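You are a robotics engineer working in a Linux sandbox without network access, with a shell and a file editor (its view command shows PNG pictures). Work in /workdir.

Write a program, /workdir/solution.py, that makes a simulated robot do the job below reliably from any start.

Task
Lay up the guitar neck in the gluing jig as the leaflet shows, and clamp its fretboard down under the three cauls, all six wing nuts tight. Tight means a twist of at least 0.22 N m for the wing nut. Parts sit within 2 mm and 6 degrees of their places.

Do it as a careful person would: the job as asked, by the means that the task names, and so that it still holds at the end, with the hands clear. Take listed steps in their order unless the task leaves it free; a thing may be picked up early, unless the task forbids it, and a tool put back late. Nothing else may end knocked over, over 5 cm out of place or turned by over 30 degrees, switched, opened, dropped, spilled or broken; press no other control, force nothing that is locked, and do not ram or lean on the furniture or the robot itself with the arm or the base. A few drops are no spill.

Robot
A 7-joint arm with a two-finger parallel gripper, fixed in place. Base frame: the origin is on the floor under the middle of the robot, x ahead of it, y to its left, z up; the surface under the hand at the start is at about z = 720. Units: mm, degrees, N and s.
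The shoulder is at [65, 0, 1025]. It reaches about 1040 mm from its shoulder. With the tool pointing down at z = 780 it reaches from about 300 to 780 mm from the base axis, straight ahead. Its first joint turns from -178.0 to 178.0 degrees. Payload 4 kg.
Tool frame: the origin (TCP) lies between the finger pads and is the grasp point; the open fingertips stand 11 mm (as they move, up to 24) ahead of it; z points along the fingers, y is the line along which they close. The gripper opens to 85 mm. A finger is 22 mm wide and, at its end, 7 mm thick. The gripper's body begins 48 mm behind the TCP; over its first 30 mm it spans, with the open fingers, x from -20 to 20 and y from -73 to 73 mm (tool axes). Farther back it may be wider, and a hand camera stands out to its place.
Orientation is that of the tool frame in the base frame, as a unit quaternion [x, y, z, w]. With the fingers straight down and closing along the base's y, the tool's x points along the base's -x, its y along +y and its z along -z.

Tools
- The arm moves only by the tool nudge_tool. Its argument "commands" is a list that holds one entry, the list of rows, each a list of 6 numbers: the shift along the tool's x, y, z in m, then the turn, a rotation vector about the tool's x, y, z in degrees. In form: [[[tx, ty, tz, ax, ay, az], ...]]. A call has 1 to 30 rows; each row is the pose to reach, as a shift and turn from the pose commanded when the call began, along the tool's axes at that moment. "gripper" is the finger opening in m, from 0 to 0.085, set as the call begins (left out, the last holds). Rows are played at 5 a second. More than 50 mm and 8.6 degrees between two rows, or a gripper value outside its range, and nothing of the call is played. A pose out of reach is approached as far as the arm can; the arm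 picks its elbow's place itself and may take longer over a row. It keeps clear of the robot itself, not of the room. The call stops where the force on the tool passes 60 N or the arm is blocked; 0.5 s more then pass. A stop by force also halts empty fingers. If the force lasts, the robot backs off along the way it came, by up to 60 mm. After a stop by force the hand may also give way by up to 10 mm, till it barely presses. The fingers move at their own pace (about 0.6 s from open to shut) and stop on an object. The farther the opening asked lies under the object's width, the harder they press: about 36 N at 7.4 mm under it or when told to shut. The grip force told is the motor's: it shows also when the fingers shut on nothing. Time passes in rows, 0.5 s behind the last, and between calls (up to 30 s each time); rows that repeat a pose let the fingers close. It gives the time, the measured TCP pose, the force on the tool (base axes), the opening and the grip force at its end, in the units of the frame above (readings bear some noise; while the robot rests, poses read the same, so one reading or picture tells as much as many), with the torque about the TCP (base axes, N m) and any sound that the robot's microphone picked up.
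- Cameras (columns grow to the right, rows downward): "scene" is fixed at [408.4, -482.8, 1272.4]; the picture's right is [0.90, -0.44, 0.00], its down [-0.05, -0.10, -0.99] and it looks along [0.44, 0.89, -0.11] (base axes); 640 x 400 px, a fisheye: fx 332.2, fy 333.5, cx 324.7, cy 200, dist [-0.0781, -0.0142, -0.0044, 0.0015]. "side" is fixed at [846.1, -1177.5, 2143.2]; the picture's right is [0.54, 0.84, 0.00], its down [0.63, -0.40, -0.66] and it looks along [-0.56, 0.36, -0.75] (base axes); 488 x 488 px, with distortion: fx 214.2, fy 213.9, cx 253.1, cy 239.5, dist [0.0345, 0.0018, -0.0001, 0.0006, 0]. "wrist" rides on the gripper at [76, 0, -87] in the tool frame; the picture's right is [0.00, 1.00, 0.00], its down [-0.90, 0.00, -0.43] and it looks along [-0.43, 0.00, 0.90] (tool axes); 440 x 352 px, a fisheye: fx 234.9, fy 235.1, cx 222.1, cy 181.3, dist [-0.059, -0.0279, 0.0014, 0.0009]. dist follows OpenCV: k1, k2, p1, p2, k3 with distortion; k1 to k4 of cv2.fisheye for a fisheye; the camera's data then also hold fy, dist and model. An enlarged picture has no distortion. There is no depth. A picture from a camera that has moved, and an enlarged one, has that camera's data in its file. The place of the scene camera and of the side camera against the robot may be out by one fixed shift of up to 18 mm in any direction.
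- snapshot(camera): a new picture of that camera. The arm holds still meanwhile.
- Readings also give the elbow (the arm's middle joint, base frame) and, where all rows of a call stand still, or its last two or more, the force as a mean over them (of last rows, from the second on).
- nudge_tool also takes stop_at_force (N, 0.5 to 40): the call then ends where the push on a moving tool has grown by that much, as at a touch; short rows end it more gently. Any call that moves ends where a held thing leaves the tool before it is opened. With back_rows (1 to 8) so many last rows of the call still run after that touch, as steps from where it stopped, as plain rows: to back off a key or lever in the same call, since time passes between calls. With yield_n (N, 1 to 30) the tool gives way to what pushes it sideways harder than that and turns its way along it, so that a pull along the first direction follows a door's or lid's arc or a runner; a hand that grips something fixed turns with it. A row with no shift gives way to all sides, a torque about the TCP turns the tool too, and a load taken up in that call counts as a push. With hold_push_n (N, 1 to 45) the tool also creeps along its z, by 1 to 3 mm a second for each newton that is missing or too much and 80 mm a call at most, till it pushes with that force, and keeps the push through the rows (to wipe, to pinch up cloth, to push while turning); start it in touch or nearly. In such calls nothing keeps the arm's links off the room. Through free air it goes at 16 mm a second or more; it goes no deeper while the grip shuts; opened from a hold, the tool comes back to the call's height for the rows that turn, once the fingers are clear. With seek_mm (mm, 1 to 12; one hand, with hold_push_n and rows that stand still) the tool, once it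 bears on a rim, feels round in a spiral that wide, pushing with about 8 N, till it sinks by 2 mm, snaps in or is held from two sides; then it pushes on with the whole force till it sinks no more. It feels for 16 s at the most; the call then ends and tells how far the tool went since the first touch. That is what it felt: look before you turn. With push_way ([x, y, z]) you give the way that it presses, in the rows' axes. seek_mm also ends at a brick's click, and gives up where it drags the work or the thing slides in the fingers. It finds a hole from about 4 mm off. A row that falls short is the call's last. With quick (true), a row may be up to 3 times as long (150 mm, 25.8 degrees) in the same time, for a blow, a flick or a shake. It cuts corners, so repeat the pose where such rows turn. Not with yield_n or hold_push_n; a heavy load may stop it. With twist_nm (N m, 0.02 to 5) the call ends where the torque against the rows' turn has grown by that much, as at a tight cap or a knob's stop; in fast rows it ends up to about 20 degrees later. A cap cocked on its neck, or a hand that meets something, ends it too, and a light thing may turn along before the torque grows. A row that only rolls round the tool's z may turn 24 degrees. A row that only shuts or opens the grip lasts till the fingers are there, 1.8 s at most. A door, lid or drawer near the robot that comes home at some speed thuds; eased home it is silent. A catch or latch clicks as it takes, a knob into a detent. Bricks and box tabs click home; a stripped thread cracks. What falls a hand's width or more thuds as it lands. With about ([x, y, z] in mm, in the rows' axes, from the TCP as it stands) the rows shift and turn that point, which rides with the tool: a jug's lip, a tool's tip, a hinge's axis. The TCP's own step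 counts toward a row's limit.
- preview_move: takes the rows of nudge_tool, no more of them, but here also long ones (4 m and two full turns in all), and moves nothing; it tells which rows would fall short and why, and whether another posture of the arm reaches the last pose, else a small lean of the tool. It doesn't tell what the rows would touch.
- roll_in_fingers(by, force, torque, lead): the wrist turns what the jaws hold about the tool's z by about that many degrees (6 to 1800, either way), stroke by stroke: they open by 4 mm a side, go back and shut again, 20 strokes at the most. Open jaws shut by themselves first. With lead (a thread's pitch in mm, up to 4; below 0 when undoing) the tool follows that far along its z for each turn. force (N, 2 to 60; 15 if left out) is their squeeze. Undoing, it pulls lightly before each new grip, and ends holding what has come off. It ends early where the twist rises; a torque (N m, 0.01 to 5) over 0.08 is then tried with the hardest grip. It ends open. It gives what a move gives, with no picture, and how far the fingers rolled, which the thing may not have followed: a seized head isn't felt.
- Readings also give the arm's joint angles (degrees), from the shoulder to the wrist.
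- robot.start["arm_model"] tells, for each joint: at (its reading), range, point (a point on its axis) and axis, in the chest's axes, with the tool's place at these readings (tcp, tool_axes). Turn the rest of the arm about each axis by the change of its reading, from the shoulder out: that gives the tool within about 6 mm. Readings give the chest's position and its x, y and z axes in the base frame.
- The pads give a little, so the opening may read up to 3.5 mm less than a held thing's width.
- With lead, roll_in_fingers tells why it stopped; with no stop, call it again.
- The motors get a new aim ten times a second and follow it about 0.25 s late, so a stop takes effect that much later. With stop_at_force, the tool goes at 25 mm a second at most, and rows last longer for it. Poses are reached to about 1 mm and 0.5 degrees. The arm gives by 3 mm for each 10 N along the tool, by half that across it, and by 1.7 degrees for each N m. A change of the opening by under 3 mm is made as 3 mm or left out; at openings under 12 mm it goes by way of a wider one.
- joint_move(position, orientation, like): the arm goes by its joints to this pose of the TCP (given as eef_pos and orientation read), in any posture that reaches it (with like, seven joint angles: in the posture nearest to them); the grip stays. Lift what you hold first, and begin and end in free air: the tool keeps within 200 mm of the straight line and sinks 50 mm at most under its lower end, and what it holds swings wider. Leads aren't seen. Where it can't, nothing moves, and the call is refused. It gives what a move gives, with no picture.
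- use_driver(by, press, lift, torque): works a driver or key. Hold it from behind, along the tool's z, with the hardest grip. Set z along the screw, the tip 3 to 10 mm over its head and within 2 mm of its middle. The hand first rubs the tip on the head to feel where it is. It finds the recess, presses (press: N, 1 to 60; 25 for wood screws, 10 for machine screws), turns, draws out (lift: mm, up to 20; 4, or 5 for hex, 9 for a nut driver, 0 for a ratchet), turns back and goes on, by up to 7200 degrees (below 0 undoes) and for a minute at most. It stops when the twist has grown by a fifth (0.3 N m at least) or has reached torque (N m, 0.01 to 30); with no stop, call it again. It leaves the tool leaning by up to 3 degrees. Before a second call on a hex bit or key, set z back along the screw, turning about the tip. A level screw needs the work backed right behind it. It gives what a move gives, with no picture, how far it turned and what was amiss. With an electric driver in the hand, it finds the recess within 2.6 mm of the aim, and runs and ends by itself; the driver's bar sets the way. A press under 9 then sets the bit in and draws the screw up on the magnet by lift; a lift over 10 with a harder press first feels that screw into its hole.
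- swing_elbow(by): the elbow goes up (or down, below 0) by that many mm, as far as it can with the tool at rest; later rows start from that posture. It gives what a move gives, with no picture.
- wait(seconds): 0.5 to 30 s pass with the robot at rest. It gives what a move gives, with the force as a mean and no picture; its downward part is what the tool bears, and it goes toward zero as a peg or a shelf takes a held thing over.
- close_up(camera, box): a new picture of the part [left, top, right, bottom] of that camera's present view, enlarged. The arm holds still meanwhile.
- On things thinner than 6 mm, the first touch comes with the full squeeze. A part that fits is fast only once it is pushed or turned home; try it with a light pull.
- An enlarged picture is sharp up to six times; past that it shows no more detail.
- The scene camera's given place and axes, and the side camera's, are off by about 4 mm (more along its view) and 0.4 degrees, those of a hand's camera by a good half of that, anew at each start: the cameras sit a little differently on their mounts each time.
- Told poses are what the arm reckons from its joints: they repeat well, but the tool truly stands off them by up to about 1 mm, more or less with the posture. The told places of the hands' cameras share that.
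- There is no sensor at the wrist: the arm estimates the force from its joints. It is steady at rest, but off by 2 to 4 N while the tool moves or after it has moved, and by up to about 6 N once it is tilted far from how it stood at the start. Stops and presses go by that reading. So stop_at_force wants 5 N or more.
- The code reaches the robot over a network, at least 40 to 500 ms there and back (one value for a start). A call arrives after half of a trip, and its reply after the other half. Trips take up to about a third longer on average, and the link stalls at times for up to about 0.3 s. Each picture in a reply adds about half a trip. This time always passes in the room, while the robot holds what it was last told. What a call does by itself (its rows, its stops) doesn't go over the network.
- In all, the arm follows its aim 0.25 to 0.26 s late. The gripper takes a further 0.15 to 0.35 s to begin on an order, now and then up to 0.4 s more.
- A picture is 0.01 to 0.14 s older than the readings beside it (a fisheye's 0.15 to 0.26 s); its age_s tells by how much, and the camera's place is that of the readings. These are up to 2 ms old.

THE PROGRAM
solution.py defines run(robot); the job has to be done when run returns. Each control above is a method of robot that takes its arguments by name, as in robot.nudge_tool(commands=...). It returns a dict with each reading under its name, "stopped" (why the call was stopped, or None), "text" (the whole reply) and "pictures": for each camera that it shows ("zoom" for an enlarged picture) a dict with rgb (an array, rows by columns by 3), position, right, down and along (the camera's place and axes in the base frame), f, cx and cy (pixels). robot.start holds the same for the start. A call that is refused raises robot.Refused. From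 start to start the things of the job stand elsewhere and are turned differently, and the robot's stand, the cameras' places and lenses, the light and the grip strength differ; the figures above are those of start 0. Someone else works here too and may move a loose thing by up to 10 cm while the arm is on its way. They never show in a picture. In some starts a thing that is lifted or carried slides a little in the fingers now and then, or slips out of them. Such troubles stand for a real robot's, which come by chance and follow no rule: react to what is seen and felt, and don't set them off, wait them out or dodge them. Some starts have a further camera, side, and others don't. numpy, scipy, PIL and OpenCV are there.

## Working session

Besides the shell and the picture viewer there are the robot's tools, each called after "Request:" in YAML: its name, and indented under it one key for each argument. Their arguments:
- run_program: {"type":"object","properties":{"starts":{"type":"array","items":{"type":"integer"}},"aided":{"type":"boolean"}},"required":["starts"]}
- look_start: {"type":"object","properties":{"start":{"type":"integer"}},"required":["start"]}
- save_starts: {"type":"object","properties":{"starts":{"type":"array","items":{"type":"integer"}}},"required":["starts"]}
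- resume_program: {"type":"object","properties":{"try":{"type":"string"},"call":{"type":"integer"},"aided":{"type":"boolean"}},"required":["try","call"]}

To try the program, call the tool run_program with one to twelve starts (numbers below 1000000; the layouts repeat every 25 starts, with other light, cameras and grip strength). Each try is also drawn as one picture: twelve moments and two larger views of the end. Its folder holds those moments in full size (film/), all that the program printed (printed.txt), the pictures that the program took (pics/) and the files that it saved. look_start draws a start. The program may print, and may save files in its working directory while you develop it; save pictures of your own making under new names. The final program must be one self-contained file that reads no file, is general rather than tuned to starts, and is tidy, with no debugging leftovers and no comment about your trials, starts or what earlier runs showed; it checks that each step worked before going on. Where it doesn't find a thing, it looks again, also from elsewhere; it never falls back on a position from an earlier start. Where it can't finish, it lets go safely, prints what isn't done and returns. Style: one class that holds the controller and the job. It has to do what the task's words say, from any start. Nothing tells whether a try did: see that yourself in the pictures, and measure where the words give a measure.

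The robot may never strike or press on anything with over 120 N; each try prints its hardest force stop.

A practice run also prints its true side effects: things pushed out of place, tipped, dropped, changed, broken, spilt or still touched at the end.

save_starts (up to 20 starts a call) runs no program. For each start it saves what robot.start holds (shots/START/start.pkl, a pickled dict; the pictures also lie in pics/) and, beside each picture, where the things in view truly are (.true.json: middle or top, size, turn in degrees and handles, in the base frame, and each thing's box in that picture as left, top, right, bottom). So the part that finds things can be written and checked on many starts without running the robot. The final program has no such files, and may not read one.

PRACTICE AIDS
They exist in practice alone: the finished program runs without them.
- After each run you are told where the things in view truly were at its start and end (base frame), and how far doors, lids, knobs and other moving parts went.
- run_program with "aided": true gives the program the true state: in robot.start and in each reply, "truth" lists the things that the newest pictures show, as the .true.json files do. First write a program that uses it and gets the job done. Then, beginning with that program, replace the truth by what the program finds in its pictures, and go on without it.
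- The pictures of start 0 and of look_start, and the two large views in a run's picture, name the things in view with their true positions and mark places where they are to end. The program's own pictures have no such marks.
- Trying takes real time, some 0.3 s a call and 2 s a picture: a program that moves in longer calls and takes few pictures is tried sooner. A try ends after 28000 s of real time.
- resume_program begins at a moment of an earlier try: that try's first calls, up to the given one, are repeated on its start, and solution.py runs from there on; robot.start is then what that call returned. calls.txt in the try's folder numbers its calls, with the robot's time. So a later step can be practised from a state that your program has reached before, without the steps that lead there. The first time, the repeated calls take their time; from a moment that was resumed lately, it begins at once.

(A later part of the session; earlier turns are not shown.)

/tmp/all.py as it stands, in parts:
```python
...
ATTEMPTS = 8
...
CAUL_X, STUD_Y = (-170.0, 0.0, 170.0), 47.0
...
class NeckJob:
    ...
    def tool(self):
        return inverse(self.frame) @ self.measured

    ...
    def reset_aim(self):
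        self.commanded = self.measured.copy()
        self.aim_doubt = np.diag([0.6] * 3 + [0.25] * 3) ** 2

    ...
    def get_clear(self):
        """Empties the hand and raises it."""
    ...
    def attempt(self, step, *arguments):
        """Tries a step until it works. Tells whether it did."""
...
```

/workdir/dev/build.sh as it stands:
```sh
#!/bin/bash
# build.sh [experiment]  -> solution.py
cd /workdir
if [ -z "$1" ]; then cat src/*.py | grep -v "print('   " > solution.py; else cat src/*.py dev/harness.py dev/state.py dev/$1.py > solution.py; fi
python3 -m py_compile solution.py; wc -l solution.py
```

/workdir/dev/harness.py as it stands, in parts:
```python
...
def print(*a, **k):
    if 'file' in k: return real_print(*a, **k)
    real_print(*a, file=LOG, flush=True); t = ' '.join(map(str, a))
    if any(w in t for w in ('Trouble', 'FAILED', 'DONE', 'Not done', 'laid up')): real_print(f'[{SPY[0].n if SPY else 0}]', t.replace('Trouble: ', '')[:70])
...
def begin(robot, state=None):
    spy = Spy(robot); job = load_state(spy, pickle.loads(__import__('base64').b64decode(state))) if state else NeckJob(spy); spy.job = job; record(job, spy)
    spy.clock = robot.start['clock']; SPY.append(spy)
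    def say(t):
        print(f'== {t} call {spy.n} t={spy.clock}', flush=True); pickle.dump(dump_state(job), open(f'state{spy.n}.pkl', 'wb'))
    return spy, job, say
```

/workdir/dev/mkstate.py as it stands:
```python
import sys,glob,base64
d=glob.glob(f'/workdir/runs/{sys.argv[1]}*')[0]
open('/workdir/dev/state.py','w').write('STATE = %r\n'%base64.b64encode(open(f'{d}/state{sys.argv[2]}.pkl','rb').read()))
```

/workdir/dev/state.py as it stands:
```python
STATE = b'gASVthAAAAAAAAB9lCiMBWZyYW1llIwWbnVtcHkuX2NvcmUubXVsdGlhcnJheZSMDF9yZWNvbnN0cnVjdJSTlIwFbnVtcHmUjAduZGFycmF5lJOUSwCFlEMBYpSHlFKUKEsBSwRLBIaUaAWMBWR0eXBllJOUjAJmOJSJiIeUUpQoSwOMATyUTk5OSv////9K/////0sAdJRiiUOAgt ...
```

View /workdir/runs/065_start161/film.png

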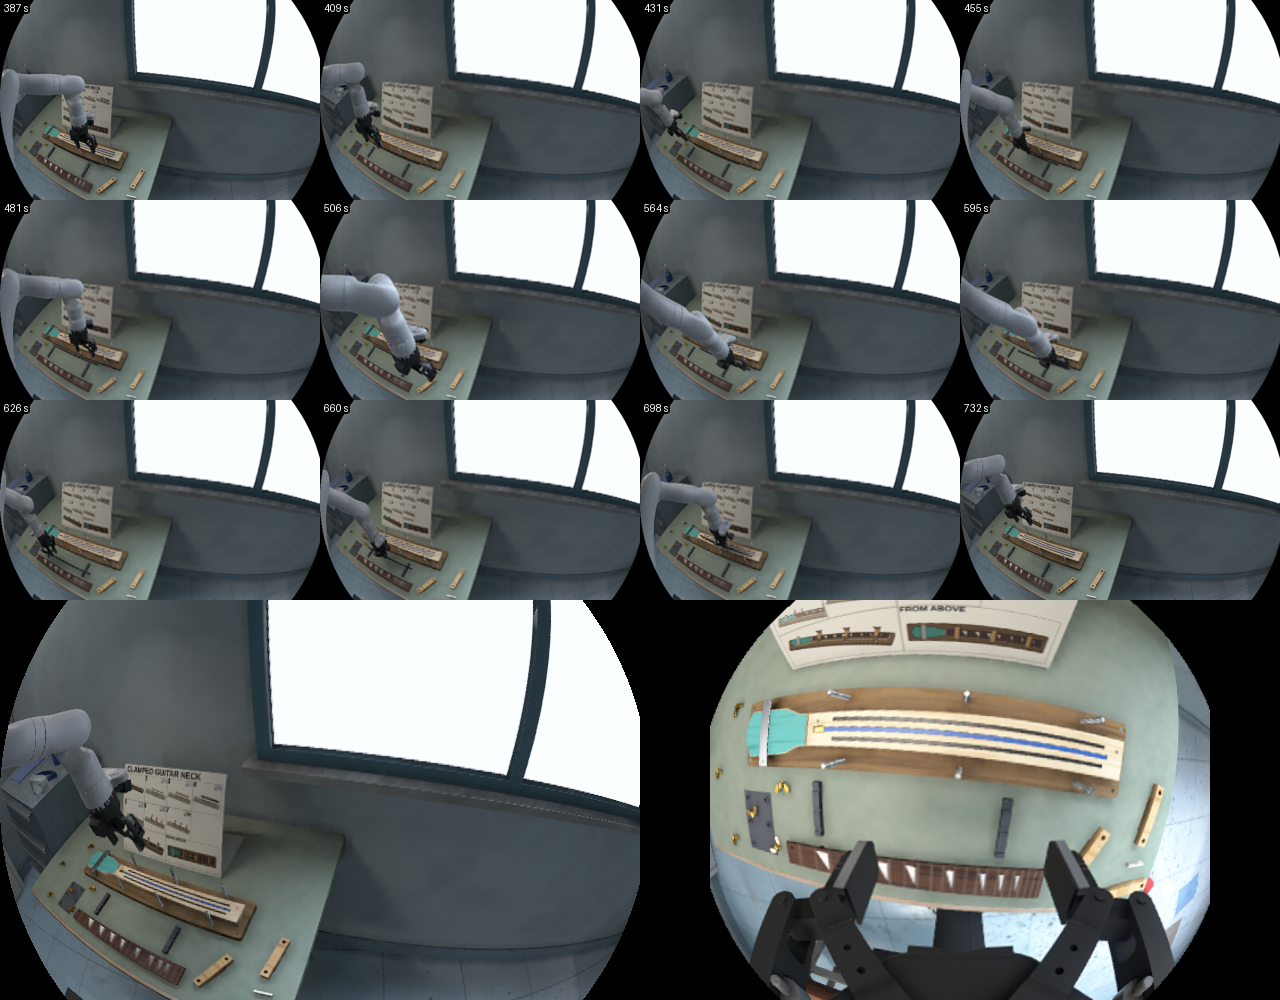

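```bash
cd /workdir; tail -22 runs/062_start165/log.txt | cut -c1-160; python3 dev/mkstate.py 062_start165 678; cat > dev/exp_m.py <<'E'
def run(robot):
    spy, job, say = begin(robot, STATE); job.reset_aim()
    global ATTEMPTS; ATTEMPTS = 4
    try:
        if job.tool[0, 3] < -400:
            job.surveyed = False; job.get_clear()
        print('DONE', job.attempt(job.fit_nut, (170.0, -STUD_Y))); say('nut')
    except Exception: traceback.print_exc(file=__import__('sys').stdout)
E
dev/build.sh exp_m
```

```text
   nut height 66.7 reckoned 66.8 lean 0 
== fit_nut call 678 t=1652.4
  [683] settle wing nut at [-525.4 -176.1    8. ] tilt 89 share 0.99 score 0.95
Trouble: the fingers did not get down beside the wing nut.
Trouble: it found no way there; nothing moved.
Trouble: it found no way there; nothing moved.
Trouble: it found no way there; nothing moved.
Trouble: it found no way there; nothing moved.
Trouble: it found no way there; nothing moved.
Trouble: it found no way there; nothing moved.
Trouble: it found no way there; nothing moved.
== fit_nut call 698 t=1697.3
Trouble: it found no way there; nothing moved.
Trouble: it found no way there; nothing moved.
Trouble: it found no way there; nothing moved.
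Trouble: it found no way there; nothing moved.
Trouble: it found no way there; nothing moved.
Trouble: it found no way there; nothing moved.
Trouble: it found no way there; nothing moved.
Trouble: it found no way there; nothing moved.
== withdraw call 706 t=1704.1
Not done: a wing nut, tightening a pair of wing nuts, checking a pair of wing nuts, checking a pair of wing nuts, checking a pair of wing nuts, checking the bon
1948 solution.py
```

Request:
resume_program:
  try: "062_start165"
  call: 696
  aided: true

```text
start 165: the program ran to its end; ended at 2013 s after 126 calls; force stops 0; side effects: none; picture: runs/066_start165/film.png
truly, at the start (base frame, mm): truss rod middle [245.0, 429.0, 733.0], turned -45.0 degrees; carbon strip middle [269.0, 453.0, 733.0], turned -45.0 degrees; carbon strip middle [293.0, 477.0, 733.0], turned -45.0 degrees; slotted fretboard middle [206.0, 390.0, 731.0], turned -45.0 degrees; bone nut middle [448.0, 278.0, 726.0], turned -175.0 degrees; cork-faced caul middle [672.0, 249.0, 729.0], turned 165.0 degrees; cork-faced caul middle [440.0, 186.0, 729.0], turned 120.0 degrees; cork-faced caul middle [534.0, 122.0, 729.0], turned 4.0 degrees; wing nut middle [-82.0, 739.0, 727.0], turned 119.0 degrees; wing nut middle [76.0, 721.0, 727.0], turned -33.0 degrees; wing nut middle [118.0, 829.0, 727.0], turned 179.0 degrees; wing nut middle [94.0, 614.0, 727.0], turned 42.0 degrees; wing nut middle [8.0, 661.0, 728.0], turned -61.0 degrees; wing nut middle [0.0, 553.0, 727.0], turned 65.0 degrees
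truly, at the end (base frame, mm): truss rod middle [412.0, 494.0, 755.0], turned -45.0 degrees; carbon strip middle [411.0, 475.0, 755.0], turned -45.0 degrees; carbon strip middle [431.0, 495.0, 755.0], turned -45.0 degrees; slotted fretboard middle [420.0, 486.0, 763.0], turned -45.0 degrees; bone nut middle [255.0, 651.0, 763.0], turned 135.0 degrees; cork-faced caul middle [415.0, 492.0, 775.0], turned 135.0 degrees; cork-faced caul middle [535.0, 371.0, 775.0], turned 135.0 degrees; cork-faced caul middle [294.0, 612.0, 775.0], turned -45.0 degrees; wing nut middle [501.0, 339.0, 795.0], turned 160.0 degrees; wing nut middle [448.0, 525.0, 795.0], turned 53.0 degrees; wing nut middle [381.0, 459.0, 795.0], turned -154.0 degrees; wing nut middle [327.0, 646.0, 795.0], turned -165.0 degrees; wing nut middle [568.0, 405.0, 795.0], turned 102.0 degrees; wing nut middle [261.0, 579.0, 795.0], turned -70.0 degrees; leaflet middle [482.0, 728.0, 853.0], turned -39.0 degrees
truly, parts that move: tool box lid turns from 0 (shut) to 105 (open) degrees: -0 at the start, -0 to -0 on the way, -0 at the end
[125] DONE True
```

```bash
cd /workdir; cat runs/066_start165/log.txt | cut -c1-200; grep -v close_up runs/066_start165/moves.txt | cut -c1-250 | sed -n 1,48p
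```

```text
  [25] settle wing nut at [-525.4 -176.2    8.3] tilt 90 share 0.97 score 0.94
  [40] settle wing nut at [ -77.6 -166.7    3.5] tilt 125 share 0.23 score 0.46
  [40] settle wing nut at [ -70.9 -161.     7.7] tilt 91 share 0.93 score 0.93
  [47] settle wing nut at [ -74.  -161.6    5.9] tilt 119 share 1.00 score 0.95
  [62] settle wing nut at [ -75.2 -169.9    7. ] tilt 119 share 0.99 score 0.94
  [79] settle wing nut at [ -78.6 -130.6    8.4] tilt 61 share 0.26 score 0.28
  [79] settle wing nut at [ -83.7 -130.9   10.4] tilt 1 share 1.00 score 0.78
   nut height 66.4 reckoned 66.4 lean 0 
DONE True
== nut call 125 t=2012.6
1 1695.9 nudge_tool {'commands': 3} p [-526.8, -179.6, 142.3] F [-0.6, 1.3, -2.9] T [-0.04, -0.38, -0.34] gap 72.0 0.1 [109, 83, -76, 20, 114, 98, 83] None ["out of reach, approached as far as the arm can: row 1 (row 1: the arm would meet the robot's
2 1697.5 nudge_tool {'commands': 5} p [-425.6, -57.9, 159.5] F [-0.4, 1.1, -2.4] T [-0.1, -0.46, -0.34] gap 72.0 0.1 [98, 82, -76, 18, 114, 98, 85] None []
3 1703.6 nudge_tool {'commands': 25, 'gripper': 0.085} p [291.3, -71.9, 241.4] F [-1.2, 0.6, -1.1] T [-0.14, -0.34, -0.17] gap 85.3 0.1 [-13, 59, -86, 79, 62, 82, -21] None ['mean force: [-1.11, 0.56, -1.02]']
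4 1706.5 swing_elbow {'by': 200} p [291.0, -71.8, 241.4] F [0.2, -0.3, -1.8] T [0.0, -0.15, -0.04] gap 85.3 0.0 [9, 34, -23, 80, 11, 59, 13] None ['out of reach, approached as far as the arm can: row 1']
5 1707.6 nudge_tool {'commands': 3} p [290.8, -70.1, 241.3] F [-0.6, -1.0, -1.6] T [0.07, -0.25, -0.06] gap 85.3 0.1 [9, 34, -23, 80, 11, 60, 12] None ['mean force: [-0.48, -0.94, -1.68]']
7 1710.4 nudge_tool {'commands': 10, 'gripper': 0.085} p [10.7, -70.2, 241.2] F [0.3, -0.5, -2.1] T [-0.05, -0.07, -0.06] gap 85.3 0.0 [41, 30, -22, 86, 16, 57, -22] None ['mean force: [0.67, -0.37, -2.09]']
9 1713.1 nudge_tool {'commands': 9, 'gripper': 0.085} p [-249.3, -69.6, 241.0] F [-0.7, 0.6, -2.2] T [-0.1, -0.33, -0.15] gap 85.3 0.0 [72, 43, -18, 61, 20, 70, -46] None ['mean force: [-0.78, 0.53, -1.89]']
11 1715.7 nudge_tool {'commands': 9, 'gripper': 0.085} p [-493.8, -70.3, 223.1] F [-0.4, 1.8, -1.6] T [-0.19, -0.34, -0.28] gap 85.3 0.0 [98, 57, -10, 43, 36, 59, -56] None ['mean force: [-0.87, 1.78, -1.59]']
13 1718.5 nudge_tool {'commands': 10, 'gripper': 0.085} p [-459.4, -231.3, 241.5] F [1.1, 2.4, -1.0] T [-0.34, 0.13, -0.1] gap 85.3 0.0 [89, 49, -32, 53, 26, 73, -13] None ['mean force: [0.91, 2.05, -1.25]']
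15 1721.0 nudge_tool {'commands': 9, 'gripper': 0.085} p [-223.2, -253.9, 241.6] F [-2.0, 1.4, -1.9] T [-0.41, -0.42, -0.3] gap 85.3 0.2 [71, 22, -27, 99, 18, 53, -35] None ['mean force: [-1.43, 1.34, -1.92]']
17 1723.6 nudge_tool {'commands': 9, 'gripper': 0.085} p [11.4, -218.5, 247.7] F [-1.0, 1.9, -1.2] T [-0.35, -0.16, -0.15] gap 85.3 0.0 [43, 17, -19, 103, 6, 61, -19] None ['mean force: [-0.88, 1.47, -1.23]']
19 1726.3 nudge_tool {'commands': 10, 'gripper': 0.085} p [291.6, -218.9, 248.9] F [-1.2, 1.5, -1.2] T [-0.46, -0.2, -0.23] gap 85.3 0.0 [11, 21, -9, 96, 4, 63, 24] None ['mean force: [-0.67, 0.74, -0.92]']
21 1735.0 nudge_tool {'commands': 21, 'gripper': 0.085} p [-476.1, -208.1, 97.5] F [-1.2, -0.1, -1.8] T [0.05, -0.31, -0.11] gap 85.3 0.1 [91, 60, -24, 57, 25, 58, -13] None []
23 1738.4 nudge_tool {'commands': 13, 'gripper': 0.085} p [-425.9, -125.0, 68.3] F [-0.9, 0.3, -1.4] T [-0.16, -0.12, -0.08] gap 85.3 0.0 [68, 73, -48, 48, 23, 62, 68] None []
24 1740.8 swing_elbow {'by': 200} p [-426.0, -125.5, 68.3] F [-0.7, -0.4, -1.5] T [-0.08, -0.18, -0.1] gap 85.3 0.1 [79, 66, -11, 49, -17, 61, 86] None ['out of reach, approached as far as the arm can: row 1']
26 1757.5 nudge_tool {'commands': 11, 'gripper': np.float64(0.03341820516395774)} p [-526.9, -176.5, 58.7] F [-0.8, 1.3, -1.9] T [-0.41, -0.11, -0.03] gap 33.6 0.1 [100, 63, 6, 55, -17, 45, 31] None []
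28 1760.0 nudge_tool {'commands': 8, 'stop_at_force': 18.0} p [-527.2, -176.9, 25.4] F [-0.4, 1.5, 2.1] T [-0.44, -0.14, 0.0] gap 33.6 0.4 [100, 66, 5, 56, -17, 41, 31] None ['mean force: [-0.21, 1.35, 1.72]']
29 1761.0 nudge_tool {'commands': 2} p [-527.0, -177.0, 25.5] F [-0.6, 2.1, 0.5] T [-0.45, -0.1, 0.02] gap 33.6 0.1 [100, 66, 5, 56, -17, 41, 31] None []
30 1762.2 nudge_tool {'commands': 1, 'gripper': 0.0} p [-527.1, -176.8, 26.4] F [0.0, 1.4, 0.4] T [-0.3, -0.04, 0.01] gap 11.6 42.9 [100, 66, 5, 56, -17, 41, 31] None ['mean force: [-0.16, 1.42, 0.48]']
31 1763.6 nudge_tool {'commands': 4} p [-527.2, -177.2, 50.5] F [-0.3, 0.4, -1.1] T [-0.17, -0.09, -0.17] gap 11.6 43.0 [100, 64, 5, 55, -17, 44, 30] None []
32 1768.4 nudge_tool {'commands': 21} p [-77.6, -170.0, 47.8] F [-0.4, 0.5, 0.5] T [-0.31, -0.17, -0.04] gap 11.6 43.0 [40, 45, -20, 108, -13, 26, 92] None []
33 1771.0 nudge_tool {'commands': 10, 'stop_at_force': 18.0} p [-77.7, -169.6, 26.7] F [0.2, -1.3, 4.9] T [-0.16, -0.08, -0.06] gap 11.6 42.9 [40, 48, -20, 109, -13, 23, 93] None ['mean force: [0.14, -1.27, 3.79]']
34 1771.9 nudge_tool {'commands': 2} p [-77.5, -169.7, 26.7] F [0.3, -0.8, 1.1] T [-0.15, -0.08, -0.04] gap 11.6 42.7 [40, 48, -20, 109, -13, 23, 93] None []
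35 1773.1 nudge_tool {'commands': 1, 'gripper': 0.023600000000000003} p [-77.5, -169.7, 26.7] F [0.4, -0.8, 0.8] T [-0.12, -0.06, -0.03] gap 23.7 0.0 [40, 48, -20, 109, -13, 23, 93] None ['mean force: [0.44, -0.75, 0.78]']
36 1774.5 nudge_tool {'commands': 4} p [-77.1, -170.3, 62.0] F [-1.0, -1.0, -2.8] T [-0.01, -0.3, -0.31] gap 23.7 0.1 [41, 43, -20, 108, -14, 28, 93] None []
37 1777.9 nudge_tool {'commands': 14, 'gripper': 0.085} p [-57.4, -208.7, 107.9] F [-1.2, -1.3, -0.4] T [-0.01, -0.35, -0.16] gap 85.3 0.2 [75, 32, 12, 110, -10, 39, 11] None []
39 1781.2 nudge_tool {'commands': 13, 'gripper': 0.085} p [36.2, -183.2, 68.5] F [0.9, 0.8, 0.1] T [-0.22, -0.09, 0.03] gap 85.3 0.1 [18, 42, -25, 114, -19, 28, 107] None []
41 1785.3 nudge_tool {'commands': 13, 'gripper': 0.019} p [-80.5, -149.0, 56.5] F [-1.6, 0.5, -0.9] T [-0.14, -0.26, -0.17] gap 18.8 0.1 [70, 43, 5, 99, -6, 38, 22] None []
42 1787.9 nudge_tool {'commands': 10, 'stop_at_force': 18.0} p [-81.1, -148.2, 31.1] F [-1.0, -1.3, 7.9] T [-0.02, -0.09, -0.26] gap 18.8 0.3 [69, 46, 4, 100, -6, 35, 22] None ['mean force: [-1.01, -1.3, 7.87]']
43 1789.3 nudge_tool {'commands': 4} p [-80.7, -149.6, 52.0] F [-0.1, 1.3, -2.2] T [-0.21, -0.09, -0.17] gap 18.8 0.1 [70, 43, 6, 99, -7, 38, 23] None []
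44 1791.3 nudge_tool {'commands': 7, 'gripper': 0.085} p [-53.7, -199.9, 106.8] F [-1.6, 0.4, 1.0] T [-0.2, -0.29, -0.12] gap 85.3 0.0 [72, 33, 10, 108, -8, 40, 9] None []
46 1794.7 nudge_tool {'commands': 13, 'gripper': 0.085} p [40.0, -176.2, 68.2] F [-0.7, 1.1, -0.8] T [-0.33, -0.13, -0.11] gap 85.3 0.0 [16, 43, -26, 113, -16, 28, 105] None []
48 1811.8 nudge_tool {'commands': 14, 'gripper': np.float64(0.051755739660706325)} p [-76.9, -157.8, 56.8] F [-1.1, -0.4, -0.4] T [-0.1, -0.11, -0.06] gap 52.4 0.1 [71, 47, 4, 90, 0, 53, 18] None []
50 1814.3 nudge_tool {'commands': 8, 'stop_at_force': 18.0} p [-76.8, -157.4, 22.5] F [-0.9, 0.1, 1.3] T [0.01, -0.13, 0.01] gap 52.4 0.5 [71, 51, 4, 90, 0, 48, 17] None ['mean force: [-0.9, -0.14, 1.67]']
51 1815.3 nudge_tool {'commands': 2} p [-76.6, -157.5, 22.5] F [-0.6, -0.3, 0.7] T [-0.04, -0.1, 0.01] gap 52.4 0.0 [71, 51, 4, 90, 0, 48, 17] None []
52 1816.5 nudge_tool {'commands': 1, 'gripper': np.float64(0.027755739660706318)} p [-77.3, -156.9, 24.5] F [-0.3, -0.9, 4.8] T [0.12, 0.0, -0.12] gap 37.9 36.5 [71, 50, 4, 90, 0, 48, 17] None ['mean force: [-0.61, -0.61, 2.81]']
53 1817.8 nudge_tool {'commands': 4} p [-76.8, -158.1, 48.4] F [-0.6, -1.2, -2.7] T [0.06, -0.24, -0.22] gap 37.9 36.7 [71, 48, 4, 90, 0, 51, 17] None []
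54 1819.6 nudge_tool {'commands': 6} p [-79.7, -167.6, 46.1] F [-0.9, -0.1, -0.9] T [-0.18, -0.25, -0.03] gap 37.9 36.7 [71, 47, 0, 94, 7, 47, 29] None []
55 1822.2 nudge_tool {'commands': 10, 'stop_at_force': 18.0} p [-80.2, -167.2, 24.5] F [0.8, 0.0, 1.5] T [-0.02, 0.11, -0.04] gap 37.9 36.4 [71, 49, 0, 94, 7, 45, 29] None ['mean force: [0.7, 0.0, 1.51]']
56 1823.2 nudge_tool {'commands': 2} p [-80.2, -167.2, 24.5] F [0.8, 0.1, 1.4] T [-0.04, 0.1, -0.03] gap 37.9 36.6 [71, 49, 0, 94, 7, 45, 29] None []
57 1824.2 nudge_tool {'commands': 1, 'gripper': 0.0499} p [-80.2, -167.3, 24.5] F [0.2, -0.3, 0.2] T [-0.06, -0.01, -0.05] gap 50.0 0.0 [71, 49, 0, 94, 8, 45, 29] None ['mean force: [0.33, -0.15, 0.6]']
58 1825.5 nudge_tool {'commands': 4} p [-80.3, -167.0, 59.6] F [-0.1, -1.0, -3.9] T [-0.1, -0.1, -0.22] gap 50.0 0.1 [71, 45, 1, 94, 6, 49, 30] None []
59 1827.9 nudge_tool {'commands': 9, 'gripper': 0.085} p [-57.2, -209.3, 105.5] F [-1.1, -1.6, -1.3] T [0.14, -0.22, -0.1] gap 84.8 0.0 [71, 32, 7, 110, -6, 38, 7] None []
61 1831.3 nudge_tool {'commands': 13, 'gripper': 0.085} p [36.5, -183.7, 66.8] F [-1.0, 0.6, -0.4] T [-0.21, -0.15, -0.17] gap 84.8 0.1 [14, 44, -30, 114, -10, 27, 99] None []
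63 1836.4 nudge_tool {'commands': 18, 'gripper': np.float64(0.05177017318164509)} p [-82.5, -165.6, 57.1] F [-1.9, -0.7, 0.6] T [0.06, -0.37, -0.04] gap 51.9 0.0 [76, 58, 0, 72, 14, 78, 22] None []
65 1839.0 nudge_tool {'commands': 8, 'stop_at_force': 18.0} p [-82.4, -166.3, 23.7] F [-0.5, -1.9, 2.5] T [0.05, -0.1, -0.03] gap 51.9 0.4 [76, 61, 0, 72, 15, 74, 21] None ['mean force: [-0.54, -1.66, 2.33]']
66 1840.0 nudge_tool {'commands': 2} p [-82.4, -166.3, 23.7] F [-0.3, -1.2, 0.6] T [0.04, -0.1, -0.01] gap 51.9 0.1 [76, 61, 0, 72, 15, 74, 21] None []
67 1841.1 nudge_tool {'commands': 1, 'gripper': np.float64(0.02777017318164509)} p [-82.8, -165.4, 25.7] F [0.1, -0.1, 2.6] T [-0.03, -0.18, -0.14] gap 37.9 38.1 [76, 61, 0, 72, 15, 74, 21] None ['mean force: [-0.03, -0.47, 1.86]']
```

```bash
cd /workdir; dev/build.sh; awk 'length>120' solution.py; cp solution.py dev/final_4.py; rm -rf dev/src_final_4; cp -r src dev/src_final_4; grep -n "print(\|open(\|truth" solution.py; python3 -m pyflakes solution.py 2>&1 | head; python3 - <<'E'
import re,ast
s=open('/workdir/solution.py').read()
names=[n.name for n in ast.walk(ast.parse(s)) if isinstance(n,ast.FunctionDef)]+re.findall(r'\b[A-Z][A-Z_]{2,}\b',s)
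print([n for n in set(names) if len(re.findall(r'\b'+n+r'\b',s))<2])
E
```

```text
1856 solution.py
1836:                print(f'Trouble: {trouble}.')
1850:            print('Not done: ' + ', '.join(name for name, *_ in steps) + '.')
1852:            print('The neck is laid up, and all six wing nuts are tight.')
python3.13: No module named pyflakes
['__init__', 'MORPH_ELLIPSE', 'MORPH_CLOSE', 'BORDER_CONSTANT', 'INTER_LINEAR', 'TCP', 'MORPH_OPEN']
```

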